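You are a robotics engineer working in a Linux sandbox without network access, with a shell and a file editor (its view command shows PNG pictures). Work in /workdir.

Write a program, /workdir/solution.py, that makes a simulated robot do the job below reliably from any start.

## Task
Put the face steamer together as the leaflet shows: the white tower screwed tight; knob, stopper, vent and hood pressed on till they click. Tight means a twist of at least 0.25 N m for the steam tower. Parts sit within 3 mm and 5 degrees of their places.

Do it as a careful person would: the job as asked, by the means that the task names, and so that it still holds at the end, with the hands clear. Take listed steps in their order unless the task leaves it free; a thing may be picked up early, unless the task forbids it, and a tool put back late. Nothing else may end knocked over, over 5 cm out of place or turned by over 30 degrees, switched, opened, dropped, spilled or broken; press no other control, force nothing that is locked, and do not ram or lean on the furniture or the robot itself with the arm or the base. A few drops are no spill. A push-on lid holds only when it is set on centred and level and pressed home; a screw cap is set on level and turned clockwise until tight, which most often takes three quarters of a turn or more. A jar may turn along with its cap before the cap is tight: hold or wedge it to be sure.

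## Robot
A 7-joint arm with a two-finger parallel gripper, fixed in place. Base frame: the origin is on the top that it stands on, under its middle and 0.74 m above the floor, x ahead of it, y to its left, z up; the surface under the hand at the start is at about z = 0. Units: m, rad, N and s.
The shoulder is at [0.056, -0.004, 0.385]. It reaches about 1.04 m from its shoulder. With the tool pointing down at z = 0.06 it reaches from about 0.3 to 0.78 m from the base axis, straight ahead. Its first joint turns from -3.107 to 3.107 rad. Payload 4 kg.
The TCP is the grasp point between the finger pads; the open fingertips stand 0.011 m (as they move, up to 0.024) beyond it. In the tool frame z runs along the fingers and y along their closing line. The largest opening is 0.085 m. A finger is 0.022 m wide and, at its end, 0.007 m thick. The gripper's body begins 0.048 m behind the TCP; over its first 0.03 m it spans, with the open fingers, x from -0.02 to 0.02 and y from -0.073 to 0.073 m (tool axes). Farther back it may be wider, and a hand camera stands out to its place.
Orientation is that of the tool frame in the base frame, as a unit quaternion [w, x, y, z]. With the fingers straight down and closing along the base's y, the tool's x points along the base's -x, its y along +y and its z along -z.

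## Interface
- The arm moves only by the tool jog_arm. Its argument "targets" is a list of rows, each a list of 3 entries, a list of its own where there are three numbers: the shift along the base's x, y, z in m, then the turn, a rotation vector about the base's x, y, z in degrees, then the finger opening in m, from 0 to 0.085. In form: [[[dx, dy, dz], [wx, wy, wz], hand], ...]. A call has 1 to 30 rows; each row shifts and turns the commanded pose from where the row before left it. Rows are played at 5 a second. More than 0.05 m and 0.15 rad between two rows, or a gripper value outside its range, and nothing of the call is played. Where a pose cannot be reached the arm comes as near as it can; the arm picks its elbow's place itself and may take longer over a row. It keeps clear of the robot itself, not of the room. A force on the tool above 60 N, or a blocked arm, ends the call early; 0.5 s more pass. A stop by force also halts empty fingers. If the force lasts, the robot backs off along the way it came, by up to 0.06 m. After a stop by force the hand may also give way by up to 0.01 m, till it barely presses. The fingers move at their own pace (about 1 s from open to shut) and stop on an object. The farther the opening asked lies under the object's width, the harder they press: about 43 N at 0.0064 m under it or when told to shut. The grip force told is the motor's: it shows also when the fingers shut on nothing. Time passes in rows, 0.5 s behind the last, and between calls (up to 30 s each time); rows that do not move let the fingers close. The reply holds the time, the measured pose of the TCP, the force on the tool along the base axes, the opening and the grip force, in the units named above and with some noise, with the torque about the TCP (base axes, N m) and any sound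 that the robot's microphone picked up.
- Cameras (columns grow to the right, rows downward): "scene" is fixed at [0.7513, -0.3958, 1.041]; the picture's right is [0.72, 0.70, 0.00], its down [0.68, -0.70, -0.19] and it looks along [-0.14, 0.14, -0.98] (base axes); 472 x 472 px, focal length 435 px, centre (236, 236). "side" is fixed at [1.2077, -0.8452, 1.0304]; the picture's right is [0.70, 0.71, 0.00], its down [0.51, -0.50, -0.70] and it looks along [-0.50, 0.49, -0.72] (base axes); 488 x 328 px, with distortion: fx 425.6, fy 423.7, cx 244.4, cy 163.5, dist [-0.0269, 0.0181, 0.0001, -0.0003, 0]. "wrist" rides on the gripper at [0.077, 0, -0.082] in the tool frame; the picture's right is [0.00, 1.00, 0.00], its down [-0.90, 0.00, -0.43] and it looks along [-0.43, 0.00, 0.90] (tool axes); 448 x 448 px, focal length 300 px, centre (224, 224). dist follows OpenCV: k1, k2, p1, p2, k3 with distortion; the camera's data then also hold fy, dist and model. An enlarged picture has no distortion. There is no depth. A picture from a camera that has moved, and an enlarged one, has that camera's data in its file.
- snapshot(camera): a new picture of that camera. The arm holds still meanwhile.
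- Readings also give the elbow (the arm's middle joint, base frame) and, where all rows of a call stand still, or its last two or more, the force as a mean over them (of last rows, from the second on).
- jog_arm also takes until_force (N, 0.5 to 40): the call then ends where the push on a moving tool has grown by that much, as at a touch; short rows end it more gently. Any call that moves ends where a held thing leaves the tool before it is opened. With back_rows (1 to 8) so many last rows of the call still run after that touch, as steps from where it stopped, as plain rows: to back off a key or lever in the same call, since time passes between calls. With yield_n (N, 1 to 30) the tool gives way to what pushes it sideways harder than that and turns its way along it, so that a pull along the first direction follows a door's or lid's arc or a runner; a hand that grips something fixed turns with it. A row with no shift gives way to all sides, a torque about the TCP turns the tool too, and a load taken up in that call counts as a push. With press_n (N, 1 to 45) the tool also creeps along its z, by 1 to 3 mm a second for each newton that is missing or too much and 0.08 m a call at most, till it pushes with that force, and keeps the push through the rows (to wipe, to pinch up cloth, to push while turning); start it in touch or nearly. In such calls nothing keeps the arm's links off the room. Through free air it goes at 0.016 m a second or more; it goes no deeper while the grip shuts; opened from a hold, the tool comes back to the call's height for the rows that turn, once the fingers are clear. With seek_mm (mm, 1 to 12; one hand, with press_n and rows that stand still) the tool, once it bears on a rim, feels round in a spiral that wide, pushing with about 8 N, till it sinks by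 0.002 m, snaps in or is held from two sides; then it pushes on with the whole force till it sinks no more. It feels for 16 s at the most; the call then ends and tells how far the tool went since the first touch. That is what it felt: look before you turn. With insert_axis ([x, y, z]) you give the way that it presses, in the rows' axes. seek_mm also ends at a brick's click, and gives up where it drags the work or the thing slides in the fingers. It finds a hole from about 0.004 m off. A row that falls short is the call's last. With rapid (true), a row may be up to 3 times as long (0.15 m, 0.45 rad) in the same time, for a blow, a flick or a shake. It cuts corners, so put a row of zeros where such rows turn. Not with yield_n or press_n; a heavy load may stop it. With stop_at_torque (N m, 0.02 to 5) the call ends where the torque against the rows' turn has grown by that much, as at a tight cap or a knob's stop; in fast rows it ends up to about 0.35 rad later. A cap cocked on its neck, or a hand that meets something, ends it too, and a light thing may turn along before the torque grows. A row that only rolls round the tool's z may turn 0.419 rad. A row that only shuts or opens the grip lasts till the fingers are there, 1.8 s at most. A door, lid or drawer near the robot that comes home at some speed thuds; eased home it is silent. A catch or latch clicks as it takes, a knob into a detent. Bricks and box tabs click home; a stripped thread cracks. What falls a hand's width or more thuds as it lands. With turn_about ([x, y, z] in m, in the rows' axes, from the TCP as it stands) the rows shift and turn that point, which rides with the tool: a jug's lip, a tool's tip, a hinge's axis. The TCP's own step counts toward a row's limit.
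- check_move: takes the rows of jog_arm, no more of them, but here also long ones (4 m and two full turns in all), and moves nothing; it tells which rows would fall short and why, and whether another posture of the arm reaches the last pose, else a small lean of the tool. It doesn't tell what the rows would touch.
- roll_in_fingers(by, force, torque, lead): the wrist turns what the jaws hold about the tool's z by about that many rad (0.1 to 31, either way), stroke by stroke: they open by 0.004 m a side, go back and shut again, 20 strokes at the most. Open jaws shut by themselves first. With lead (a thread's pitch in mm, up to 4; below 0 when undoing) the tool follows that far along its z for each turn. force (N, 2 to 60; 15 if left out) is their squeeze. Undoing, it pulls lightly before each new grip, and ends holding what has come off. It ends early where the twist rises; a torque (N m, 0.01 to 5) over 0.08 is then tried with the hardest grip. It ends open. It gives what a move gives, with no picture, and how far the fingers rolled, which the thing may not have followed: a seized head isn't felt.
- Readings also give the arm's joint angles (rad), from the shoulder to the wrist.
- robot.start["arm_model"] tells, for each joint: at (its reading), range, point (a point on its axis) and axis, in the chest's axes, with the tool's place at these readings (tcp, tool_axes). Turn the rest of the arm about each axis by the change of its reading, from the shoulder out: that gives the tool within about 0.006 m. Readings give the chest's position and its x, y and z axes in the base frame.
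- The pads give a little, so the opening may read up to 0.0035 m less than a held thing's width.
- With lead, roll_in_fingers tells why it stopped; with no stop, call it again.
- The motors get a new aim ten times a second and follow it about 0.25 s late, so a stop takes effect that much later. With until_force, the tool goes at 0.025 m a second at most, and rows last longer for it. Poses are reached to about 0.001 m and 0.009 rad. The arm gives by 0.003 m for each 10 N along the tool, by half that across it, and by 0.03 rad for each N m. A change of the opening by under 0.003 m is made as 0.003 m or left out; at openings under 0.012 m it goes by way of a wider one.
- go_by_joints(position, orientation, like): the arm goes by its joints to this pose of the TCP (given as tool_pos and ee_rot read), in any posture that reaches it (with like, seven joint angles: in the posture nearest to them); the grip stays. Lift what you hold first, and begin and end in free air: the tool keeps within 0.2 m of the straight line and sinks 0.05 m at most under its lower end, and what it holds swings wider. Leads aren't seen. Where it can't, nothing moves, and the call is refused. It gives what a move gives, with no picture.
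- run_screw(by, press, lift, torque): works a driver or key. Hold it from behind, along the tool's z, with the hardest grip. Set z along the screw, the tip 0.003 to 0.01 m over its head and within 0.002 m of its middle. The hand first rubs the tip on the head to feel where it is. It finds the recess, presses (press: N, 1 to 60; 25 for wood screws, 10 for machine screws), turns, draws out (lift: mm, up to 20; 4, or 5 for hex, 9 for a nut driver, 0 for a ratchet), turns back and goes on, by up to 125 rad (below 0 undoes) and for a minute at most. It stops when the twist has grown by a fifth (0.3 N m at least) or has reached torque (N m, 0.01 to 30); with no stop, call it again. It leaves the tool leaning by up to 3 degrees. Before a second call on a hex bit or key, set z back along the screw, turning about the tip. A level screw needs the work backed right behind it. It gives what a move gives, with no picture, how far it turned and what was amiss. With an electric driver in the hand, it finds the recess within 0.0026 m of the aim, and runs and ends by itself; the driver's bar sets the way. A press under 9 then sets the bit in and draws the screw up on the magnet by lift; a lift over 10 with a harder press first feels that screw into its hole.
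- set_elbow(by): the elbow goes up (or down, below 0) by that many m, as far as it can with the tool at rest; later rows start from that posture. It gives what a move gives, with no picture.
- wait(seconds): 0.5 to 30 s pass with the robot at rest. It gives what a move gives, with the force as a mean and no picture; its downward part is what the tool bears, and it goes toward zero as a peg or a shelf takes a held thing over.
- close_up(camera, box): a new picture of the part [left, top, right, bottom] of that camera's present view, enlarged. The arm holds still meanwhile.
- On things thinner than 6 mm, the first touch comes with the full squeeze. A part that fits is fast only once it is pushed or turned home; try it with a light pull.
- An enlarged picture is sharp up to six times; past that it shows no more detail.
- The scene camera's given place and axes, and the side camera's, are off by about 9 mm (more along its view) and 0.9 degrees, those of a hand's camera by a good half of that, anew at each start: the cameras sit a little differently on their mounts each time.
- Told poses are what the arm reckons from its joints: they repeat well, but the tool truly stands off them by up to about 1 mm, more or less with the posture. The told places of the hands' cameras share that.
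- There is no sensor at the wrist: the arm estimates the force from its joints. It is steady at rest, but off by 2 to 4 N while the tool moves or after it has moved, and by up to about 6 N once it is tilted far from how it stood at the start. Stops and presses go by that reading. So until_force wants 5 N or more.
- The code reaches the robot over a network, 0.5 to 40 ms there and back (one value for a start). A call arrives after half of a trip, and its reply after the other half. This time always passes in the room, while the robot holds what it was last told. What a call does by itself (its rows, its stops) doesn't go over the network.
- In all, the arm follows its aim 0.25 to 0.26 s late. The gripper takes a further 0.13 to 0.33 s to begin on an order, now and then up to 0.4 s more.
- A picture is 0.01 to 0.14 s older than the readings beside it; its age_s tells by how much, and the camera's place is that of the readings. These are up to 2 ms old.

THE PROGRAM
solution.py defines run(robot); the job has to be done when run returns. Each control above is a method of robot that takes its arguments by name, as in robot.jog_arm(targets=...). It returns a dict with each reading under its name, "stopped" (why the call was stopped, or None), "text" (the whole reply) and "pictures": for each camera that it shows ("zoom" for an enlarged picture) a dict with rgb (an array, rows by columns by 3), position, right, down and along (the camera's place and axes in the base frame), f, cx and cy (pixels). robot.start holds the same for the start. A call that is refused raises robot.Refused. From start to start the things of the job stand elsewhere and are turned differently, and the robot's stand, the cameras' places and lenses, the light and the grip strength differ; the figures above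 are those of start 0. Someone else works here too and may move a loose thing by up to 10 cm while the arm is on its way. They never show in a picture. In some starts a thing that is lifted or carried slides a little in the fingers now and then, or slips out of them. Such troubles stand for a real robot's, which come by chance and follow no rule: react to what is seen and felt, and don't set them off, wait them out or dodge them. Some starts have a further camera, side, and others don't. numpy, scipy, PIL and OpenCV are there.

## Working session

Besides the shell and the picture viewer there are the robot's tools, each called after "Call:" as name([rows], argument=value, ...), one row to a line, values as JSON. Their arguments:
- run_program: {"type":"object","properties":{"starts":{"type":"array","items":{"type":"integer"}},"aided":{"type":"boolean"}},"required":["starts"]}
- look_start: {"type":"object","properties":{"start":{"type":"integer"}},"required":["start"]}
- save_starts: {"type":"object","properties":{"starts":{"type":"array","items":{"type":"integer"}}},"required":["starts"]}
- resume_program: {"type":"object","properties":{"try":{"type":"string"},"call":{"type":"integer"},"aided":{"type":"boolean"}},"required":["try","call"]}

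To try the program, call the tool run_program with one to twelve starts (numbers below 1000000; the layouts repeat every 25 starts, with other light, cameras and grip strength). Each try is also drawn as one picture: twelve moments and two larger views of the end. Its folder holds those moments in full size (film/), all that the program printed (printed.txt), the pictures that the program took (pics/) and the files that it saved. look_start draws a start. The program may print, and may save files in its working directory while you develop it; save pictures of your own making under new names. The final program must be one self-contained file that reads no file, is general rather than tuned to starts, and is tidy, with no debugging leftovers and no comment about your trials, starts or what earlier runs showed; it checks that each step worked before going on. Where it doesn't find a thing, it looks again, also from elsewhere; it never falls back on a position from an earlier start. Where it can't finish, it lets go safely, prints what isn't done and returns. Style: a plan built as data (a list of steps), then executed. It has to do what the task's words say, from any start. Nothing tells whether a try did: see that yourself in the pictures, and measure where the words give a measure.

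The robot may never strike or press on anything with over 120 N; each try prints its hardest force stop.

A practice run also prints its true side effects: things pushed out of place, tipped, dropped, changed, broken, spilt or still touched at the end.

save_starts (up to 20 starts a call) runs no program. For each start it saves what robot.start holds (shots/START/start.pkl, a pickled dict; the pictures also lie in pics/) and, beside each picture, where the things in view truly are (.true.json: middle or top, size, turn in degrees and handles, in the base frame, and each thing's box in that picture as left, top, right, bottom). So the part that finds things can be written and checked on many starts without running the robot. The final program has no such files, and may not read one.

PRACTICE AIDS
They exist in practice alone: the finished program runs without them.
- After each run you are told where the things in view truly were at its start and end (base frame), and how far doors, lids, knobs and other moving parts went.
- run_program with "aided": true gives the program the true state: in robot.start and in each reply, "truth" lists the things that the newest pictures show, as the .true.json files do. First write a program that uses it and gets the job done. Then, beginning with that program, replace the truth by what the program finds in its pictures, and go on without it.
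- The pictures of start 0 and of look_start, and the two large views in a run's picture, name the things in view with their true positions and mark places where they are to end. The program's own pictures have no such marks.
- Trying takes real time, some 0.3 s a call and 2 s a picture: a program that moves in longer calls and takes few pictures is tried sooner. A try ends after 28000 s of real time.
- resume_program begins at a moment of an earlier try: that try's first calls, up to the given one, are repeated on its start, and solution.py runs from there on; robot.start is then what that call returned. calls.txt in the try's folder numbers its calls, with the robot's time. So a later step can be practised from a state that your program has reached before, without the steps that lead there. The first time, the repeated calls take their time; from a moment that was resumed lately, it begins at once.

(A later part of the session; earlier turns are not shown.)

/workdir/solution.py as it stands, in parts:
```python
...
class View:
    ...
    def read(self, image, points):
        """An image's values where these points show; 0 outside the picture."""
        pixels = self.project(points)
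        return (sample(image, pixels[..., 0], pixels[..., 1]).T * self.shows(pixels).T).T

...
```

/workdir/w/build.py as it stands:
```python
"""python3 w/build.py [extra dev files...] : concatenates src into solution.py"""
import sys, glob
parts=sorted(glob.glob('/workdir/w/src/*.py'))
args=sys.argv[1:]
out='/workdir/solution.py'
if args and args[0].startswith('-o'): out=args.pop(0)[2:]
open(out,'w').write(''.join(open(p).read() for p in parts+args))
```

```bash
cd /workdir; cat w/src/3_vision.py w/src/3b_detect.py
```

```text
# ------------------------------------------------------------------------------------- vision

class View:
    """A picture and its camera. `mount` holds the camera's offset from its told pose."""

    def __init__(self, picture, mount, gap=None):
        self.rgb, self.f, self.mount, self.gap = picture["rgb"], picture["f"], mount, gap
        self.middle = np.array([picture["cx"], picture["cy"]]) - 0.5
        axes = np.column_stack([picture[key] for key in ("right", "down", "along")])
        self.told = Pose(np.array(picture["position"]), Rotation.from_matrix(axes).as_matrix())
        self.tool = None if gap is None else self.told.times(CAMERA.inverse())
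        self.gradients = {}

    @property
    def eye(self):
        return self.told.times(Pose(self.mount[:3], turn(self.mount[3:])))

    @cached_property
    def light(self):
        return np.log(self.rgb.astype(np.float32) + 20)

    @cached_property
    def colours(self):
        """Redness, blueness and brightness, each against the picture's usual one."""
        red, green, blue = cv2.split(cv2.GaussianBlur(self.light, (0, 0), 0.8))
        colours = np.dstack([red - green, blue - green, (red + green + blue) / 3])
        return colours - np.median(colours[:2 * len(colours) // 3], (0, 1))

    @cached_property
    def detail(self):
        """How surely (0 to 1) each pixel lies at an edge or in a pattern."""
        band = norm(cv2.GaussianBlur(self.light, (0, 0), 1) - cv2.GaussianBlur(self.light, (0, 0), 2.5))
        return band ** 2 / (band ** 2 + max(0.03, 4 * np.median(band)) ** 2)

    def read(self, image, points):
        """An image's values where these points show; 0 outside the picture."""
        pixels = self.project(points)
        return (sample(image, pixels[..., 0], pixels[..., 1]).T * self.shows(pixels).T).T

    def uncovered(self, bodies):
        """An image that is 0 where these bodies, each given by its corners, show, and else 1."""
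        image = np.ones(self.rgb.shape[:2], np.float32)
        for corners in bodies:
            corners = corners[self.eye.into(corners)[:, 2] > 0.02]
            if len(corners) > 2:
                pixels = self.project(corners).clip(-9999, 9999).astype(np.int32)
                cv2.fillConvexPoly(image, cv2.convexHull(pixels), 0)
        return image

    def project(self, points):
        local = self.eye.into(points)
        return self.middle + self.f * local[..., :2] / np.maximum(local[..., 2:], 1e-3)

    def at_height(self, pixels, height):
        """Where the rays through these pixels come down to this height."""
        eye = self.eye
        flat = (pixels - self.middle) / self.f
        rays = np.concatenate([flat, np.ones_like(flat[..., :1])], -1) @ eye.R.T
        return eye.p + rays * (height - eye.p[2]) / np.minimum(rays[..., 2:], -1e-3)

    def shows(self, pixels, border=3):
        return ((pixels > border) & (pixels < np.array(self.rgb.shape[1::-1]) - 1 - border)).all(-1)

    def pixel_size(self, point):
        return max(self.eye.into(point)[2], 0.02) / self.f

    def blur_for(self, length, point):
        """The blur, in pixels, for matching edges to about this length at this point."""
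        return 2 ** (round(2 * np.log2(max(1.0, length / self.pixel_size(point)))) / 2)

    def normals(self, points, directions):
        along = unit(self.project(points + directions * 1e-4) - self.project(points))
        return along[..., ::-1] * [-1, 1]

    def edge_strength(self, pixels, normals, blur):
        """How surely (0 to 1) and how strongly an edge with this normal passes each pixel."""
        if blur not in self.gradients:
            band = (cv2.GaussianBlur(self.light, (0, 0), blur)
                    - cv2.GaussianBlur(self.light, (0, 0), 3 * blur))
            slopes = [cv2.Sobel(band, cv2.CV_32F, *order, scale=blur / 2) for order in ((1, 0), (0, 1))]
            self.gradients[blur] = slopes, max(0.025, 3 * np.median(np.abs(slopes[0][::3, ::3])))
        slopes, noise = self.gradients[blur]
        dx, dy = (sample(slope, pixels[..., 0], pixels[..., 1]) for slope in slopes)
        nx, ny = normals[..., :1].astype(np.float32), normals[..., 1:].astype(np.float32)
        strength = np.maximum(norm(dx * nx + dy * ny) - norm(dy * nx - dx * ny), 0) / 3 ** 0.5
        return strength ** 2 / (strength ** 2 + noise ** 2), strength

    def nearest_edges(self, pixels, normals, blur):
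        """The offset along each normal to the most likely edge nearby, and a weight for it."""
        steps = np.linspace(-3, 3, 13)
        probes = pixels[:, None] + normals[:, None] * steps[:, None] * blur
        sure, strength = self.edge_strength(probes, normals[:, None], blur)
        before, here, after = strength[:, :-2], strength[:, 1:-1], strength[:, 2:]
        peak = (here >= before) & (here > after)
        best = np.arange(len(pixels)), np.argmax(peak * here * np.exp(-steps[1:-1] ** 2 / 6), 1)
        between = (before - after)[best] / np.minimum((before - 2 * here + after)[best], -1e-9) / 4
        return (steps[1:-1][best[1]] + between * peak[best]) * blur, (peak * sure[:, 1:-1])[best]

    def in_sight(self, points, thing, others):
        """Which of a thing's points show, and what share that is of those that face the camera."""
        rays = unit(self.eye.p - points)[:, None]
        depths = np.r_[np.arange(0.0006, 0.004, 0.0008), np.arange(0.004, 2 * thing.shape.size, 0.003)]
        facing = thing.distance(points[:, None] + rays * depths[:, None]).min(1) > -0.00015
        seen = facing & self.shows(self.project(points))
        if self.tool is not None:
            seen &= ~self.behind_hand(points)
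        for other in others:
            nearest = (rays[:, 0] * (other.centre - points)).sum(1)
            passing = points + rays[:, 0] * np.maximum(nearest, 0)[:, None]
            close = seen & (norm(passing - other.centre) < other.shape.size)
            if other.name not in (thing.name, "leaflet") and close.any():
                depths = np.arange(-other.shape.size, other.shape.size, 0.003)
                depths = np.maximum(nearest[close, None] + depths, 0.002)
                probes = points[close, None] + rays[close] * depths[..., None]
                seen[close] = other.distance(probes).min(1) > 0.0004
        return seen, seen.sum() / max(facing.sum(), 1)

    def behind_hand(self, points):
        start = self.tool.into(self.eye.p)
        ray = self.tool.into(points) - start + 1e-9
        hidden = np.zeros(len(points), bool)
        for centre, half in hand_boxes(round(self.gap / MM))[:9]:
            ends = [(centre + sign * (half + 0.001) - start) / ray for sign in (-1, 1)]
            enter, leave = np.minimum(*ends).max(1), np.maximum(*ends).min(1)
            hidden |= (enter < leave) & (enter < 1) & (leave > 0)
        return hidden

    def edges(self, thing, others, count):
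        """Points on a thing's visible edges, their directions, and the share not hidden or cut off."""
        step = 20 * thing.shape.size / count
        points, directions = thing.shape.outline(thing.pose.into(self.eye.p), step)
        points, directions = thing.pose.out(points), directions @ thing.pose.R.T
        seen, share = self.in_sight(points, thing, others)
        return points[seen], directions[seen], share


def freedom(shift, spin=(0, 0, 0), axes=np.eye(3)):
    """How far a fit may be expected to shift (mm) and turn (degrees) a thing along these axes."""
    return np.kron(np.eye(2), axes) * np.r_[np.multiply(shift, MM), np.multiply(spin, DEG)]


ON_TABLE = freedom((10, 10, 0), (0, 0, 10))
COARSE, FINE = (0.002, 0.002, 0.001, 0.0005, 0.0005), (0.0005, 0.00025, 0.00025, 0.00025)


def refine(thing, views, others, free, lengths, mount_free=None):
    """Move a thing, and with mount_free the views' camera too, till its edges lie on the pictures'."""
    spread = np.zeros(6) if mount_free is None else mount_free
    total = np.zeros(12)
    for length in lengths:
        slopes, offsets, weights, blurs = [], [], [], []
        for view in views:
            points, directions, _ = view.edges(thing, others, 400)
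            if len(points) < 10:
                continue
            eye, blur = view.eye, view.blur_for(length, thing.centre)
            normals = view.normals(points, directions)
            offset, weight = view.nearest_edges(view.project(points), normals, blur)
            local = eye.into(points)
            pull = np.c_[normals, -(normals * local[:, :2]).sum(1) / local[:, 2]] * view.f / local[:, 2:]
            world = pull @ eye.R.T
            slopes.append(np.c_[np.c_[world, np.cross(points - thing.centre, world)] @ free,
                                -np.c_[pull, np.cross(local, pull)] * spread])
            offsets.append(offset)
            weights.append(weight)
            blurs.append(np.full(len(points), blur))
        if not slopes:
            return
        blur = np.concatenate(blurs)
        slope, offset = np.vstack(slopes) / blur[:, None], np.concatenate(offsets) / blur
        step = np.zeros(12)
        for _ in range(6):
            weight = 0.5 * np.concatenate(weights) / (1 + ((offset - slope @ step) / 0.7) ** 2)
            step = np.linalg.solve(slope.T @ (slope * weight[:, None]) + np.eye(12),
                                   slope.T @ (weight * offset) - total)
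        total += step
        move = free @ step[:6]
        thing.pose = thing.pose.turned(move[3:], thing.centre).shifted(move[:3])
        views[0].mount += spread * step[6:]


def edge_match(thing, view, others, length=0.0005):
    """The share of a thing's visible edges that the picture shows, and how much of it is in view."""
    points, directions, share = view.edges(thing, others, 300)
    if len(points) < 10:
        return 0.0, 0.0
    blur = view.blur_for(length, thing.centre)
    offset, weight = view.nearest_edges(view.project(points), view.normals(points, directions), blur)
    return (weight * np.exp(-(offset / blur) ** 2 / 2)).mean(), share


def best_shifts(thing, view, others, reach, step, axes=np.eye(3)[:2], count=3):
    """The shifts along two axes, within reach, at which a thing's edges match best, with scores."""
    points, directions, _ = view.edges(thing, others, 110)
    if len(points) < 10:
        return []
    shifts = level_grid(reach, reach, step)[..., :2] @ axes
    pixels = view.project(points + shifts[:, :, None])
    blur = view.blur_for(0.6 * step, thing.centre)
    sure, strength = view.edge_strength(pixels, view.normals(points, directions), blur)
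    scores = ((sure + strength / (strength + 0.2)) * view.shows(pixels)).mean(-1).astype(np.float32)
    peaks = np.argwhere(scores >= cv2.dilate(scores, np.ones((5, 5))))
    peaks = sorted(map(tuple, peaks), key=lambda peak: -scores[peak])[:count]
    return [(scores[peak], shifts[peak]) for peak in peaks]


def settle(thing, view, others, free):
    """Fit a thing's pose from where it is and from likely places close by; returns its edge match."""
    near, fits = best_shifts(thing, view, others, 0.005, 0.001, unit(free[:3, :2].T), count=2), []
    for shift, lengths in [(0, COARSE + FINE)] + [(shift, FINE) for _, shift in near]:
        trial = Thing(thing.name, thing.pose.shifted(shift))
        refine(trial, [view], others, free, lengths)
        fits.append((edge_match(trial, view, others)[0] - 0.03 * bool(fits), trial.pose))
    match, thing.pose = max(fits, key=lambda fit: fit[0])
    return match


# ------------------------------------------------------------------------------------- detection

# Redness and blueness of the paints, and the tilts (degrees) at which things rest, usual one first.
PURPLE, YELLOW, TEAL, BLUE = (0.1, 0.26), (0.08, -0.36), (-0.34, -0.05), (-0.24, 0.16)
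WHITE, GREY = (0.0, 0.0), (-0.015, 0.035)
Looks = namedtuple("Looks", "paint tilts")
LOOKS = {
    "base": Looks(WHITE, (0,)),
    "hood": Looks(PURPLE, (0, 66, 180)),
    "tank": Looks(BLUE, (0, 90, 180)),
    "vent": Looks(PURPLE, (0, 97, 180)),
    "tower": Looks(PURPLE, (90, 0, 180)),
    "seal": Looks(TEAL, (0,)),
    "wick": Looks(YELLOW, (0, 90)),
    "knob": Looks(PURPLE, (0, 90, 180)),
    "filter": Looks(GREY, (0, 90)),
    "cup": Looks(GREY, (0, 80, 180)),
    "stopper": Looks(GREY, (0, 64, 90, 180)),
}
TOWER_BAND = 0.0164  # the tower is white above this height
ROUGH = freedom((10, 10, 4), (0, 0, 10))


def like_paint(colours, paint):
    return np.exp(-(norm(colours[..., :2] - paint) / (0.12 + 0.2 * norm(paint))) ** 2)


def colour_match(thing, view, others):
    """How well (0 to 1) the picture shows a thing's paint where the thing would be."""
    skin = thing.shape.skin[::1 + len(thing.shape.skin) // 200]
    points = thing.pose.out(skin)
    seen, _ = view.in_sight(points, thing, others)
    white = (skin[:, 2] > TOWER_BAND) & (thing.name == "tower")
    shares = [like_paint(view.read(view.colours, points[seen & zone]), paint).mean()
              for zone, paint in ((white, WHITE), (~white, LOOKS[thing.name].paint))
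              if (seen & zone).any()]
    return min(shares, default=0.0)


def hints(view, name, uncovered, middle, count):
    """The places round a middle, and at its level, where a picture most suggests a thing."""
    shape, paint = SHAPES[name], LOOKS[name].paint
    sign = like_paint(view.colours, paint).astype(np.float32)
    if paint == WHITE:
        sign *= np.clip(view.colours[..., 2] / 0.25, 0, 1) * (0.5 + view.detail)
    elif paint == GREY:
        sign *= view.detail * np.clip(0.5 - view.colours[..., 2] / 0.4, 0, 1)
    step = shape.radius / 5 + 0.001
    grid = view.at_height(view.middle, middle[2] + shape.centre[2]) + level_grid(0.7, 0.7, step)
    sign = cv2.GaussianBlur(view.read(sign * uncovered, grid), (0, 0), 0.7 * shape.radius / step)
    sign *= np.exp(-(norm(grid - middle) / 0.56) ** 6) * (box_distance(grid, *STAND) > 0.01)
    peaks = (sign >= cv2.dilate(sign, np.ones((7, 7)))) & (sign > max(0.03, 0.25 * sign.max()))
    return list(grid[peaks][np.argsort(-sign[peaks])[:count]] - UP * shape.centre[2])


def resting(name, place, tilt, heading):
    """A thing that rests on this place, with its middle right over it."""
    shape, R = SHAPES[name], about_z(heading) @ about_y(tilt)
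    lowest = (shape.skin @ R[2]).min() if tilt else 0.0
    return Thing(name, Pose(np.r_[(place - R @ shape.centre)[:2], place[2] - lowest], R))


def likeness(thing, view, others):
    edges, share = edge_match(thing, view, others)
    return edges * colour_match(thing, view, others) * min(1, share / 0.5)


def collides(thing, others):
    return any(other.distance(thing.skin).min() < -0.005 for other in others
               if other.name not in (thing.name, "leaflet"))


def candidates(view, name, places, tilts, others, free):
    """Poses near these places at which a picture may show a thing, with their likeness, best first."""
    size, rough = SHAPES[name].size, []
    step = np.clip(size / 12, 0.002, 0.005)
    for place, tilt in itertools.product(places, tilts):
        turns = 36 if name == "base" else 24 if 0 < tilt < 180 else 1
        for heading in np.arange(turns) * 2 * np.pi / turns:
            thing = resting(name, place, tilt * DEG, heading)
            for score, shift in best_shifts(thing, view, [], min(size, 0.06), step, count=1):
                thing.pose = thing.pose.shifted(shift)
                rough.append((score, thing))
    rough = sorted(rough, key=lambda entry: -entry[0])[:20]
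    rough = [(score * colour_match(thing, view, others), thing) for score, thing in rough
             if not collides(thing, others)]
    found = []
    for _, thing in sorted(rough, key=lambda entry: -entry[0])[:4]:
        refine(thing, [view], others, free, (step, step / 2) + COARSE[2:])
        found.append((likeness(thing, view, others), thing))
    return sorted(found, key=lambda entry: -entry[0])


def leaflet_signs(view, uncovered):
    """An image of how printed and how white each place is, and whether it can be seen."""
    pixel = view.pixel_size(view.at_height(view.middle, 0))

    def closed(image, width):
        disc = cv2.getStructuringElement(cv2.MORPH_ELLIPSE, (int(width / pixel) | 1,) * 2)
        return cv2.morphologyEx(image, cv2.MORPH_CLOSE, disc)

    white = view.colours[..., 2] - norm(view.colours[..., :2])
    paper = np.clip((closed(white, 0.035) + 0.1) / 0.15, 0, 1)
    printed = closed(cv2.GaussianBlur(view.detail, (0, 0), 1), 0.035)
    return np.dstack([printed * paper, closed(white, 0.012), uncovered]).astype(np.float32)


class LeafletSearch:
    """How well pictures show the leaflet at these headings, and offsets in its axes, round a place."""

    def __init__(self, origin, headings, offsets, margin):
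        shape = SHAPES["leaflet"]
        face = shape.on_face(np.array(list(itertools.product(np.linspace(-0.85, 0.85, 8),
                                                             np.linspace(0.1, 0.9, 5)))))
        rim, along = shape.outline(None, 0.035)
        inward = margin * np.cross(along, unit(np.cross(*shape.FACE)))
        self.probes, self.offsets = (face, rim + inward, rim - inward), offsets.reshape(-1, 3)
        self.frames = [Pose(origin, R) for R in about_z(headings)]
        self.scores = np.zeros((len(self.frames), len(self.offsets)))

    def add(self, view, uncovered, weight=1.0):
        """Take in a picture: the card is white and printed, and brighter than what is round it."""
        signs = leaflet_signs(view, uncovered)
        for frame, scores in zip(self.frames, self.scores):
            card, inside, outside = (view.read(signs, frame.out(self.offsets[:, None] + points))
                                     for points in self.probes)
            rise = np.clip((inside[..., 1] - outside[..., 1]) / 0.15, -1, 1) - 0.5 * outside[..., 0] - 0.1
            scores += weight * (((card[..., 0] - 0.2) * card[..., 2]).sum(1)
                                + (rise * inside[..., 2] * outside[..., 2]).sum(1))

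    def best(self):
        frame, offset = np.unravel_index(self.scores.argmax(), self.scores.shape)
        return self.frames[frame].times(Pose(self.offsets[offset], np.eye(3)))
```

```bash
cd /workdir; cp -r w/src w/src_044; python3 w/build.py w/dev/common.py w/dev/watch.py; python3 -c "import ast;ast.parse(open('solution.py').read())"; cat w/rep.py
```

```text
"""rep.py run [starts]: anomalies of a run"""
import sys, glob, re, os
run=sys.argv[1]
dirs=[f'/workdir/runs/{run}_start{s}' for s in sys.argv[2:]] or sorted(glob.glob(f'/workdir/runs/{run}_start*'))
nums=lambda t:[float(x) for x in re.findall(r'-?\d+\.?\d*',t)]
for d in dirs:
    L=open(d+'/say.txt').read().replace('np.float64','').split('\n'); T=open(d+'/trace.txt').read().split('\n')
    out=[]; done=[]; lo={}
    for l in L:
        w=l.split()
        if len(w)<2: continue
        e=re.search(r'err\[([^\]]*)\]',l); e=max(map(abs,nums(e.group(1)))) if e else 0
        if w[1]=='DONE': done.append(f"{w[2][:4]}{w[0]}")
        elif w[1]=='BACK' and 'None' not in l: out.append(l)
        elif w[1]=='confirm' and ((w[3]=='True' and e>12) or (w[3]=='False' and e<6 and nums(l)[2]>0.4)): out.append(l)
        elif w[1]=='leaflet' and e>15: out.append(l)
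        elif w[1]=='surveyed': done.append(f"survey{w[0]}")
        elif w[1]=='sight' and (e>2 or nums(l)[1]<0.42): out.append(l)
        elif w[1]=='seat' and (e>1 or nums(l)[1]<0.45): out.append(l)
        elif w[1]=='hold':
            sl=nums(l[l.index('slid'):l.index('err')] if 'err' in l else l[l.index('slid'):])[:6]
            if max(map(abs,sl))>0.05 or e>2: out.append(l)
        elif w[1]=='on' and 'true' in l:
            n=nums(l)
            if n[1]<0.5 or abs(n[3]-n[5]*1000)>3.1 or abs(n[4]-n[7])>3.5: out.append(l)
        elif w[1]=='PICK' and nums(l)[1]>2.2: out.append(l)
        elif w[1]=='put': done.append('put')
        elif w[1]=='twist' and w[3]=='True': done.append('Mz%.2f'%nums(l)[4])
    for t in T:
        if 'REFUSED' in t: out.append(f'[{t.split()[0]}] '+t[t.rindex(']'):][:150]); continue
        if 'seek_mm' in t: out.append(f"[{t.split()[0]}] seek")
        if 'thud' in t or 'crack' in t or 'above 60' in t or 'blocked' in t: out.append(f"[{t.split()[0]}] "+t[t.rindex('['):][:110])
    out.sort(key=lambda l:nums(l)[0])
    print('==',os.path.basename(d),' '.join(done))
    for l in out[:int(os.environ.get('N',14))]: print('  ',re.sub(' +',' ',l)[:160])
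    if len(out)>int(os.environ.get('N',14)): print('   ...',len(out))
    p=open(d+'/printed.txt').read()
    if 'Traceback' in p or 'Error' in p or 'Stopped' in p: print(p[-700:])
```

Call:
run_program(starts=[32,30,28,56,61,66], aided=true)

```text
start 32: the program ran to its end; ended at 894 s after 653 calls; force stops 0; side effects: none; picture: runs/044_start32/film.png
truly, at the start (base frame, m): steamer base middle [0.643, 0.17, 0.036], turned -99.0 degrees; scale filter middle [0.515, 0.408, 0.029], turned -161.0 degrees; teal boiler seal middle [0.495, 0.289, 0.004], turned -80.0 degrees; aroma cup middle [0.157, 0.121, 0.015], turned 66.0 degrees; lemon scent wick middle [0.306, 0.251, 0.018], turned -124.0 degrees; blue water tank middle [0.726, 0.347, 0.046], turned 13.0 degrees; timer knob middle [0.776, 0.039, 0.008], turned 25.0 degrees; steam tower middle [0.385, 0.129, 0.027], turned -99.0 degrees; purple steam vent middle [0.62, 0.343, 0.018], turned 109.0 degrees; steam hood middle [0.871, 0.387, 0.033], turned -106.0 degrees; tank stopper middle [0.616, 0.435, 0.01], turned 130.0 degrees; red spindle cap middle [0.02, 0.388, 0.008], turned 0.0 degrees; mill crank middle [-0.018, 0.313, 0.012], turned 0.0 degrees; crank knob middle [-0.055, 0.398, 0.019], turned 0.0 degrees
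truly, at the end (base frame, m): steamer base middle [0.644, 0.171, 0.036], turned -100.0 degrees; scale filter middle [0.659, 0.211, 0.058], turned 168.0 degrees; teal boiler seal middle [0.659, 0.211, 0.056], turned -95.0 degrees; aroma cup middle [0.658, 0.211, 0.127], turned 140.0 degrees; lemon scent wick middle [0.659, 0.211, 0.134], turned -154.0 degrees; blue water tank middle [0.647, 0.119, 0.074], turned 14.0 degrees; timer knob middle [0.606, 0.169, 0.062], turned 39.0 degrees; steam tower middle [0.659, 0.21, 0.097], turned 7.0 degrees; purple steam vent middle [0.659, 0.21, 0.139], turned 94.0 degrees; steam hood middle [0.659, 0.21, 0.16], turned -126.0 degrees; tank stopper middle [0.647, 0.119, 0.121], turned 100.0 degrees; steamer leaflet middle [0.667, 0.59, 0.133], turned 6.0 degrees
knob: in place
filter: in place
seal: in place
tower: in place
cup: in place
wick: in place
tank: in place
stopper: in place
vent: it stands 2 mm too high
vent: in place
hood: in place

start 30: the program ran to its end; ended at 758 s after 570 calls; force stops 0; side effects: none; picture: runs/044_start30/film.png
truly, at the start (base frame, m): steamer base middle [0.329, 0.294, 0.036], turned 112.0 degrees; scale filter middle [0.468, 0.208, 0.029], turned -141.0 degrees; teal boiler seal middle [0.35, 0.077, 0.004], turned -100.0 degrees; aroma cup middle [0.174, 0.279, 0.015], turned 17.0 degrees; lemon scent wick middle [0.185, 0.351, 0.018], turned 83.0 degrees; blue water tank middle [0.432, 0.134, 0.046], turned 79.0 degrees; timer knob middle [0.848, 0.161, 0.008], turned 44.0 degrees; steam tower middle [0.199, 0.021, 0.027], turned 11.0 degrees; purple steam vent middle [0.602, 0.159, 0.018], turned -5.0 degrees; steam hood middle [0.688, 0.35,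 0.033], turned -109.0 degrees; tank stopper middle [0.645, 0.238, 0.01], turned 95.0 degrees
truly, at the end (base frame, m): steamer base middle [0.33, 0.294, 0.036], turned 111.0 degrees; scale filter middle [0.338, 0.252, 0.058], turned -127.0 degrees; teal boiler seal middle [0.338, 0.253, 0.056], turned -70.0 degrees; aroma cup middle [0.337, 0.253, 0.127], turned -13.0 degrees; lemon scent wick middle [0.337, 0.252, 0.134], turned 53.0 degrees; blue water tank middle [0.301, 0.337, 0.074], turned 124.0 degrees; timer knob middle [0.361, 0.315, 0.062], turned 103.0 degrees; steam tower middle [0.337, 0.252, 0.097], turned -144.0 degrees; purple steam vent middle [0.337, 0.252, 0.139], turned 25.0 degrees; steam hood middle [0.337, 0.252, 0.16], turned -75.0 degrees; tank stopper middle [0.301, 0.337, 0.121], turned 141.0 degrees
knob: in place
filter: in place
seal: in place
tower: in place
cup: in place
wick: in place
tank: in place
stopper: in place
vent: in place
hood: in place

start 28: the program ran to its end; ended at 856 s after 620 calls; force stops 0; side effects: none; picture: runs/044_start28/film.png
truly, at the start (base frame, m): steamer base middle [0.187, -0.478, 0.036], turned -50.0 degrees; scale filter middle [0.109, -0.317, 0.029], turned -34.0 degrees; teal boiler seal middle [0.051, -0.565, 0.004], turned -30.0 degrees; aroma cup middle [0.213, -0.302, 0.015], turned -91.0 degrees; lemon scent wick middle [0.08, -0.262, 0.018], turned -118.0 degrees; blue water tank middle [0.324, -0.609, 0.046], turned -19.0 degrees; timer knob middle [0.255, -0.4, 0.008], turned -159.0 degrees; steam tower middle [-0.013, -0.426, 0.027], turned 176.0 degrees; purple steam vent middle [0.101, -0.674, 0.018], turned 30.0 degrees; steam hood middle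 [0.499, -0.657, 0.033], turned 86.0 degrees; tank stopper middle [0.301, -0.799, 0.01], turned -114.0 degrees; steamer leaflet middle [0.534, -0.377, 0.133], turned -45.0 degrees
truly, at the end (base frame, m): steamer base middle [0.187, -0.478, 0.036], turned -50.0 degrees; scale filter middle [0.167, -0.441, 0.058], turned -36.0 degrees; teal boiler seal middle [0.167, -0.441, 0.056], turned -15.0 degrees; aroma cup middle [0.167, -0.44, 0.127], turned -91.0 degrees; lemon scent wick middle [0.167, -0.44, 0.134], turned -117.0 degrees; blue water tank middle [0.229, -0.51, 0.074], turned -19.0 degrees; timer knob middle [0.164, -0.508, 0.062], turned 126.0 degrees; steam tower middle [0.166, -0.441, 0.097], turned -97.0 degrees; purple steam vent middle [0.166, -0.441, 0.139], turned 30.0 degrees; steam hood middle [0.166, -0.441, 0.16], turned 74.0 degrees; tank stopper middle [0.229, -0.51, 0.121], turned -85.0 degrees; steamer leaflet middle [0.534, -0.377, 0.133], turned -45.0 degrees
knob: in place
filter: in place
seal: in place
tower: in place
cup: it is no longer where it was
cup: in place
wick: in place
tank: in place
stopper: in place
vent: in place
hood: in place

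start 56: the program ran to its end; ended at 972 s after 641 calls; force stops 0; side effects: none; picture: runs/044_start56/film.png
truly, at the start (base frame, m): steamer base middle [0.614, -0.312, 0.036], turned -166.0 degrees; scale filter middle [0.329, -0.192, 0.029], turned -75.0 degrees; teal boiler seal middle [0.231, -0.441, 0.004], turned 33.0 degrees; aroma cup middle [0.317, -0.113, 0.015], turned 126.0 degrees; lemon scent wick middle [0.43, -0.391, 0.018], turned 52.0 degrees; blue water tank middle [0.411, -0.255, 0.046], turned -12.0 degrees; timer knob middle [0.462, -0.119, 0.008], turned 153.0 degrees; steam tower middle [0.243, -0.252, 0.027], turned 76.0 degrees; purple steam vent middle [0.668, -0.13, 0.018], turned -158.0 degrees; steam hood middle [0.871, -0.221, 0.033], turned -142.0 degrees; tank stopper middle [0.554, -0.131, 0.01], turned 9.0 degrees; steamer leaflet middle [0.642, 0.104, 0.133], turned -1.0 degrees
truly, at the end (base frame, m): steamer base middle [0.615, -0.312, 0.036], turned -166.0 degrees; scale filter middle [0.657, -0.31, 0.057], turned -62.0 degrees; teal boiler seal middle [0.658, -0.31, 0.056], turned 79.0 degrees; aroma cup middle [0.657, -0.31, 0.127], turned 127.0 degrees; lemon scent wick middle [0.657, -0.31, 0.134], turned 82.0 degrees; blue water tank middle [0.569, -0.336, 0.074], turned -12.0 degrees; timer knob middle [0.598, -0.278, 0.062], turned 154.0 degrees; steam tower middle [0.657, -0.31, 0.097], turned -36.0 degrees; purple steam vent middle [0.657, -0.31, 0.139], turned -172.0 degrees; steam hood middle [0.657, -0.31, 0.16], turned -143.0 degrees; tank stopper middle [0.569, -0.336, 0.121], turned -22.0 degrees
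knob: in place
filter: in place
seal: in place
tower: in place
cup: in place
wick: in place
tank: in place
stopper: in place
vent: in place
hood: it does not go onto its seat
hood: in place

start 61: the program ran to its end; ended at 1203 s after 813 calls; force stops 0; side effects: none; picture: runs/044_start61/film.png
truly, at the start (base frame, m): steamer base middle [0.461, 0.232, 0.036], turned -171.0 degrees; scale filter middle [0.479, 0.382, 0.029], turned 17.0 degrees; teal boiler seal middle [0.299, 0.288, 0.004], turned -157.0 degrees; aroma cup middle [0.384, 0.39, 0.015], turned -127.0 degrees; lemon scent wick middle [0.238, 0.21, 0.018], turned 111.0 degrees; blue water tank middle [0.688, 0.13, 0.046], turned -56.0 degrees; timer knob middle [0.631, 0.205, 0.008], turned 57.0 degrees; steam tower middle [0.651, 0.377, 0.027], turned 48.0 degrees; purple steam vent middle [0.459, 0.066, 0.018], turned 127.0 degrees; steam hood middle [0.933, 0.295, 0.033], turned -115.0 degrees; tank stopper middle [0.828, -0.033, 0.01], turned -7.0 degrees
truly, at the end (base frame, m): steamer base middle [0.462, 0.232, 0.036], turned -172.0 degrees; scale filter middle [0.505, 0.229, 0.058], turned 0.0 degrees; teal boiler seal middle [0.505, 0.23, 0.056], turned 173.0 degrees; aroma cup middle [0.505, 0.23, 0.127], turned -142.0 degrees; lemon scent wick middle [0.504, 0.23, 0.134], turned 86.0 degrees; blue water tank middle [0.414, 0.213, 0.074], turned -45.0 degrees; timer knob middle [0.449, 0.267, 0.062], turned 86.0 degrees; steam tower middle [0.504, 0.23, 0.097], turned -147.0 degrees; purple steam vent middle [0.504, 0.23, 0.139], turned 142.0 degrees; steam hood middle [0.504, 0.23, 0.16], turned -107.0 degrees; tank stopper middle [0.414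, 0.213, 0.121], turned 22.0 degrees; steamer leaflet middle [0.683, 0.544, 0.133], turned 2.0 degrees
knob: in place
filter: in place
seal: in place
tower: in place
cup: in place
wick: the arm did not get where it should (stopped in row 7: the held thing left the tool; the commanded pose is now the measured one)
wick: in place
tank: in place
stopper: in place
vent: in place
hood: in place

start 66: the program ran to its end; ended at 926 s after 644 calls; force stops 0; side effects: none; picture: runs/044_start66/film.png
truly, at the start (base frame, m): steamer base middle [0.463, -0.116, 0.036], turned -126.0 degrees; scale filter middle [0.343, -0.266, 0.029], turned 132.0 degrees; teal boiler seal middle [0.119, -0.254, 0.004], turned 23.0 degrees; aroma cup middle [0.206, -0.32, 0.015], turned 27.0 degrees; lemon scent wick middle [0.385, -0.421, 0.018], turned -107.0 degrees; blue water tank middle [0.616, -0.269, 0.046], turned -18.0 degrees; timer knob middle [0.467, -0.253, 0.008], turned 9.0 degrees; steam tower middle [0.22, -0.212, 0.027], turned 42.0 degrees; purple steam vent middle [0.468, -0.338, 0.018], turned 110.0 degrees; steam hood middle [0.752, -0.085, 0.033], turned -171.0 degrees; tank stopper middle [0.869, -0.3, 0.01], turned -20.0 degrees
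truly, at the end (base frame, m): steamer base middle [0.464, -0.116, 0.036], turned -126.0 degrees; scale filter middle [0.495, -0.087, 0.058], turned 162.0 degrees; teal boiler seal middle [0.495, -0.087, 0.056], turned 69.0 degrees; aroma cup middle [0.495, -0.087, 0.127], turned 90.0 degrees; lemon scent wick middle [0.495, -0.087, 0.134], turned -63.0 degrees; blue water tank middle [0.445, -0.163, 0.074], turned -108.0 degrees; timer knob middle [0.429, -0.101, 0.062], turned 70.0 degrees; steam tower middle [0.495, -0.087, 0.097], turned -157.0 degrees; purple steam vent middle [0.495, -0.087, 0.139], turned 163.0 degrees; steam hood middle [0.495, -0.087, 0.16], turned -156.0 degrees; tank stopper middle [0.445, -0.163, 0.121], turned 9.0 degrees; steamer leaflet middle [0.641, 0.108, 0.133], turned 0.0 degrees
knob: in place
filter: in place
seal: in place
tower: in place
cup: in place
wick: in place
tank: the arm did not get where it should (stopped in row 7: the held thing left the tool; the commanded pose is now the measured one)
tank: in place
stopper: in place
vent: in place
hood: in place
```

```bash
cd /workdir; N=14 python3 w/rep.py 044
```

```text
== 044_start28 survey[89] knob[129] filt[171] seal[237] put Mz0.57 towe[394] cup[433] wick[460] tank[488] stop[528] vent[571] hood[617]
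   [57] confirm stopper False [0.65 0.54] err[0 0 0] tilt0/0
   [246] sight tower [0.38 1. ] err[0 0 0] tilt90/91 gap 0.072 0.0
   [401] sight cup [0.04 1. ] err[78 -5 0] tilt0/0 gap 0.058 0.0
   [401] BACK OFF it is no longer where it was
   [539] sight vent [0.25 0.89] err[0 1 0] tilt0/0 gap 0.0508 47.9
== 044_start30 survey[77] knob[119] filt[166] seal[217] put Mz0.46 towe[353] cup[380] wick[407] tank[437] stop[483] vent[522] hood[567]
   [44] confirm vent False [0.7 0.41] err[ 3 -1 0] tilt0/0
   [85] sight knob [0.29 1. ] err[0 0 0] tilt0/0 gap 0.0442 0.1
   [360] sight cup [0.32 1. ] err[0 0 0] tilt0/0 gap 0.0579 0.0
== 044_start32 survey[79] knob[120] filt[167] seal[236] put Mz0.97 towe[397] cup[434] wick[463] tank[490] stop[531] vent[582] put hood[650]
   [237] PICK tower cost 2.35 lean 45 tool 45 [0.383 0.117 0.034] [ 7.1 0. 48.9] 0.0716
   [245] sight tower [0.37 1. ] err[0 0 0] tilt90/91 gap 0.0717 0.1
   [292] on seat tower [0.64 0.11] z 62.9 tilt 1.3 true [0.066, 0.14] 0
   [463] on seat wick [0.63 0.62] z 116.3 tilt 4.8 true [0.116, 0.152] 0
   [481] seat [0.79 0.12] err[-2 0] tilt0/0
   [489] seat [0.73 0.53] err[-2 1] tilt0/0
   [510] seat [0.71 0.45] err[-2 0] tilt0/0
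   [530] seat [0.73 0.5 ] err[-2 0] tilt0/0
   [567] BACK OFF it stands 2 mm too high
   [595] sight hood [0.46 0.46] err[ 2 0 -5] tilt0/5 gap 0.0035 49.2
   [601] hold hood [0.42 0.46] 0.5 slid [0. 0. 0.] [0. 0. 0.] err[ 1 0 -4] tilt0/5 foot 172.7 [0.171, 0.25] 0.0035 50.2
== 044_start56 survey[72] knob[113] filt[161] seal[240] put Mz0.51 towe[386] cup[419] wick[446] tank[474] stop[512] vent[554] put hood[638]
   [57] confirm knob False [0.89 0.49] err[ 1 -2 0] tilt0/0
   [179] hold seal [0.66 0.62] 0.75 slid [-0.3 0. -1.3] [0. 0.3 0. ] err[0 0 1] tilt0/0 foot 107.7 [0.107, 0.115] 0.0076 45.8
   [241] PICK tower cost 2.22 lean 30 tool 60 [ 0.249 -0.24 0.032] [ 5. 0. 49.8] 0.0716
   [307] on seat tower [0. 0.] z 64.7 tilt 0.1 true [0.066, 0.14] 0
   [446] on seat wick [0.64 0.65] z 116.3 tilt 4.5 true [0.116, 0.152] 0
   [577] seek
   [580] seek
   [582] hold hood [0.47 0.4 ] 0.57 slid [ 1.4 -0. 3.2] [ 0. 4.6 -0. ] err[ 5 -5 -9] tilt6/8 foot 152.3 [0.15, 0.237] 0.004 41.4
   [582] BACK OFF it does not go onto its seat
== 044_start61 survey[193] knob[232] filt[272] seal[338] put put Mz0.64 towe[500] cup[531] put put wick[630] tank[661] stop[703] vent[743] put hood[810]
   [56] confirm stopper False [0.49 0.58] err[1 2 0] tilt0/0
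   [239] sight filter [0.14 0.95] err[0 0 0] tilt0/0 gap 0.0301 0.1
   [372] sight tower [0.21 1. ] err[0 0 0] tilt90/91 gap 0.0717 0.0
   [409] hold tower [0.52 0.91] 0.64 slid [1.3 0. 0.2] [-0. -0.3 0. ] err[1 0 3] tilt0/0 foot 106.8 [0.104, 0.179] 0.0518 25.8
   [416] seek
   [418] hold tower [0.59 0.92] 0.64 slid [-1.5 -0. 2.2] [-0. -0.4 -0. ] err[0 0 0] tilt0/0 foot 65.9 [0.066, 0.14] 0.0518 25.8
   [509] sight cup [0.3 1. ] err[ 0 -1 0] tilt0/0 gap 0.0579 0.1
   [547] BACK OFF the arm did not get where it should (stopped in row 7: the held thing left the tool; the commanded pose is now the measured one)
   [547] ['heard: thud', 'stopped in row 7: the held thing left the tool; the commanded pose is now the measured one']
   [553] PICK wick cost 3.28 lean 90 tool 0 [0.262 0.228 0.032] [19.7 0. 21. ] 0.043
   [576] PICK wick cost 2.98 lean 45 tool 45 [0.613 0.019 0.027] [13.9 0. 34.5] 0.043
   [630] on seat wick [0.62 0.47] z 115.4 tilt 0.6 true [0.116, 0.152] 180
   [648] hold tank [0.44 0.83] 0.67 slid [ 0.1 -0. 1.5] [-0. 0.1 0. ] err[1 0 1] tilt0/0 foot 165.3 [0.164, 0.256] 0.0483 23.2
   [661] on seat tank [0. 0.] z 27.9 tilt 0.3 true [0.028, 0.12] 0
   ... 19
== 044_start66 survey[89] knob[129] filt[173] seal[237] put Mz0.72 towe[372] cup[404] wick[435] put tank[510] stop[554] vent[596] hood[640]
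   [158] seat [0.75 0.72] err[ 0 -2] tilt0/0
   [204] seat [0.7 0.73] err[ 0 -2] tilt0/0
   [238] PICK tower cost 2.41 lean 72 tool 18 [ 0.225 -0.208 0.036] [-9.5 0. 43.7] 0.0716
   [252] ] it found no way there; nothing moved
   [279] hold tower [0.62 0.86] 0.7 slid [-0. -0. -1.2] [0. 0.1 0. ] err[ 0 -1 0] tilt0/0 foot 107.6 [0.107, 0.182] 0.0523 56.3
   [435] on seat wick [0.64 0.62] z 117.0 tilt 4.8 true [0.116, 0.152] 0
   [448] BACK OFF the arm did not get where it should (stopped in row 7: the held thing left the tool; the commanded pose is now the measured one)
   [448] ['heard: thud', 'stopped in row 7: the held thing left the tool; the commanded pose is now the measured one']
   [459] PICK tank cost 2.55 lean 60 tool 30 [ 0.458 -0.321 0.04 ] [14.3 0. 64.8] 0.0684
   [470] sight tank [0.4 0.8] err[0 0 0] tilt90/90 gap 0.0491 55.2
```

```bash
cd /workdir; sed 's/np.float64//g' runs/044_start61/say.txt | awk '{n=$1; gsub(/[\[\]]/,"",n); if (n+0<=195) print}' | cut -c1-150 | grep -v "^$" | head -70; grep -h leaflet runs/044_*/say.txt | cut -c1-150
```

```text
[8] confirm base True [0.79 1.  ] err[-2  4] tilt0/0
[18] leaflet no truth [ 1.  8. -3.] 
[39] mount [-1.5 -1.7 -0.6  7.2 -1.6  3.2] [0.76 1.  ] err[0 0] tilt0/0
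[39] leaflet err[-3 -1] tilt0/0 [ 1. 12. -5.] 0.0
[40] visit [ 0.92  0.31 -0.  ] True ['cup', 'filter', 'hood', 'knob', 'seal', 'stopper', 'tank', 'tower', 'vent', 'wick']
[46] confirm hood True [0.61 1.  ] err[ 0 -1  0] tilt0/0
[47] confirm stopper False [0.37 1.  ] err[ 46 498   0] tilt0/0
[48] visit [0.7  0.12 0.  ] True ['cup', 'filter', 'knob', 'seal', 'stopper', 'tank', 'tower', 'vent', 'wick']
[53] confirm tank True [0.71 1.  ] err[ 0 -1  0] tilt0/0
[54] confirm vent True [0.61 0.83] err[ 0 -1  0] tilt0/0
[55] confirm knob True [0.87 0.97] err[-1 -1  0] tilt0/0
[56] confirm stopper False [0.49 0.58] err[1 2 0] tilt0/0
[57] visit [ 0.46  0.1  -0.  ] True ['cup', 'filter', 'seal', 'stopper', 'tower', 'wick']
[62] confirm seal True [0.72 0.72] err[-1 -1  0] tilt0/0
[62] visit [ 0.92  0.23 -0.  ] True ['cup', 'filter', 'stopper', 'tower', 'wick']
[66] visit [ 0.53 -0.2  -0.  ] True ['cup', 'filter', 'stopper', 'tower', 'wick']
[71] visit [ 0.64  0.35 -0.  ] True ['cup', 'filter', 'stopper', 'tower', 'wick']
[76] confirm tower True [0.8 1. ] err[0 0 0] tilt90/91
[77] confirm filter False [0.71 0.35] err[0 0 0] tilt0/0
[78] confirm filter False [0.3 1. ] err[66 69  0] tilt0/0
[79] confirm cup False [0.36 0.35] err[95 -4  0] tilt0/0
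[80] confirm stopper False [0.48 0.46] err[-362  412    0] tilt0/0
[81] visit [0.24 0.21 0.  ] True ['cup', 'filter', 'stopper', 'wick']
[86] confirm wick True [0.84 1.  ] err[ 0 -1  0] tilt0/0
[87] confirm cup False [0.41 1.  ] err[ -84 -101    0] tilt0/0
[88] confirm stopper False [0.29 1.  ] err[-522  324    0] tilt0/0
[89] visit [ 0.39  0.39 -0.  ] True ['cup', 'filter', 'stopper']
[94] confirm filter False [0.41 1.  ] err[-97  10   0] tilt0/0
[95] confirm filter False [0.35 1.  ] err[ 1 10  0] tilt0/0
[96] confirm cup True [0.74 1.  ] err[ 0 -1  0] tilt0/0
[97] confirm stopper False [0.39 1.  ] err[-347  412    0] tilt0/0
[97] visit [ 0.09  0.22 -0.  ] True ['filter', 'stopper']
[102] confirm filter False [0.35 0.85] err[-484 -190    0] tilt0/0
[103] confirm stopper False [0.4 1. ] err[-714  193    0] tilt0/0
[103] visit [ 0.68  0.35 -0.  ] True ['filter', 'stopper']
[109] confirm filter False [0.33 0.4 ] err[194   1   0] tilt0/0
[110] confirm stopper False [0.42 1.  ] err[-89 495   0] tilt0/0
[111] visit [ 0.84 -0.03 -0.  ] True ['filter', 'stopper']
[115] confirm filter False [0.25 1.  ] err[ 415 -569    0] tilt0/0
[116] confirm stopper True [0.73 1.  ] err[0 0 0] tilt0/0
[116] visit [0.58 0.13 0.  ] True ['filter']
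[119] visit [0.78 0.23 0.  ] True ['filter']
[122] visit [0.38 0.13 0.  ] True ['filter']
[126] visit [ 0.58 -0.07  0.  ] True ['filter']
[129] visit [ 0.38 -0.07  0.  ] True ['filter']
[132] visit [0.88 0.43 0.  ] True ['filter']
[138] confirm filter False [0.34 1.  ] err[359 103   0] tilt0/0
[138] visit [0.98 0.23 0.  ] True ['filter']
[142] confirm filter False [0.23 0.87] err[ 455 -101    0] tilt0/0
[142] visit [0.28 0.53 0.  ] True ['filter']
[148] visit [0.18 0.03 0.  ] True ['filter']
[152] visit [ 0.58 -0.27  0.  ] True ['filter']
[157] visit [ 0.28 -0.17  0.  ] True ['filter']
[162] confirm filter False [0.56 0.46] err[ -67 -676    0] tilt0/0
[162] visit [ 0.98 -0.07  0.  ] True ['filter']
[168] confirm filter False [0.25 1.  ] err[ 458 -617    0] tilt0/0
[168] visit [1.08 0.43 0.  ] True ['filter']
[172] visit [ 0.38 -0.27  0.  ] True ['filter']
[177] visit [ 0.78 -0.27  0.  ] True ['filter']
[182] confirm filter False [0.3 1. ] err[ 444 -593    0] tilt0/0
[182] visit [0.08 0.43 0.  ] True ['filter']
[188] confirm filter False [0.38 0.86] err[-484 -173    0] tilt0/0
[189] visit [ 0.48  0.38 -0.  ] True ['filter']
[193] confirm filter True [0.76 1.  ] err[0 0 0] tilt0/0
[193] surveyed 275.9 cpu 62 [('base', 'err[1 0] tilt0/0'), ('leaflet', 'err[3 0] tilt0/0'), ('hood', 'err[ 0 -1  0] tilt0/0'), ('tank', 'err[ 0 -1  0]
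[193] PICK knob cost 0.64 lean 0 tool 0 [0.631 0.203 0.027] [ 0.   0.  26.6] 0.0436
[18] leaflet err[0 2] tilt0/0 [-14.   6.  -1.] -0.0
[39] leaflet err[-2  4] tilt0/0 [-10.   5.  -1.] -0.0
[89] surveyed 139.1 cpu 43 [('base', 'err[-1  0] tilt0/0'), ('leaflet', 'err[ 4 -2] tilt0/0'), ('hood', 'err[0 0 0] tilt0/0'), ('tank', 'err[0 0 0] ti
[19] leaflet no truth [0. 0. 0.] 
[37] leaflet err[-1 -1] tilt0/0 [0. 0. 0.] -1.0
[77] surveyed 113.2 cpu 40 [('base', 'err[2 2] tilt0/0'), ('leaflet', 'err[-1 -1] tilt0/0'), ('hood', 'err[1 0 0] tilt0/0'), ('stopper', 'err[ 0 -2  0
[19] leaflet no truth [-18.   5.  -1.] 
[39] leaflet err[5 3] tilt0/0 [-18.   2.  -0.] -1.0
[79] surveyed 110.8 cpu 35 [('base', 'err[-1  0] tilt0/0'), ('leaflet', 'err[-4  2] tilt0/0'), ('hood', 'err[0 0 0] tilt0/0'), ('tank', 'err[-1  0  0]
[23] leaflet err[-7 -3] tilt0/0 [-9. 17. -2.] -1.0
[42] leaflet err[2 3] tilt0/0 [-0. 17. -2.] 1.0
[72] surveyed 128.5 cpu 33 [('base', 'err[-3  0] tilt0/0'), ('leaflet', 'err[-1  0] tilt0/0'), ('hood', 'err[1 0 0] tilt0/0'), ('tank', 'err[ 0 -1  0]
[18] leaflet no truth [ 1.  8. -3.] 
[39] leaflet err[-3 -1] tilt0/0 [ 1. 12. -5.] 0.0
[193] surveyed 275.9 cpu 62 [('base', 'err[1 0] tilt0/0'), ('leaflet', 'err[3 0] tilt0/0'), ('hood', 'err[ 0 -1  0] tilt0/0'), ('tank', 'err[ 0 -1  0]
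[18] leaflet err[ 0 -1] tilt0/0 [ 20. -21.   8.] 0.0
[43] leaflet err[-6 -1] tilt0/0 [ 18. -23.   9.] 0.0
[89] surveyed 155.7 cpu 40 [('base', 'err[ 0 -1] tilt0/0'), ('leaflet', 'err[ 0 -1] tilt0/0'), ('hood', 'err[-1 -1  0] tilt0/0'), ('tank', 'err[-1 -1 
```

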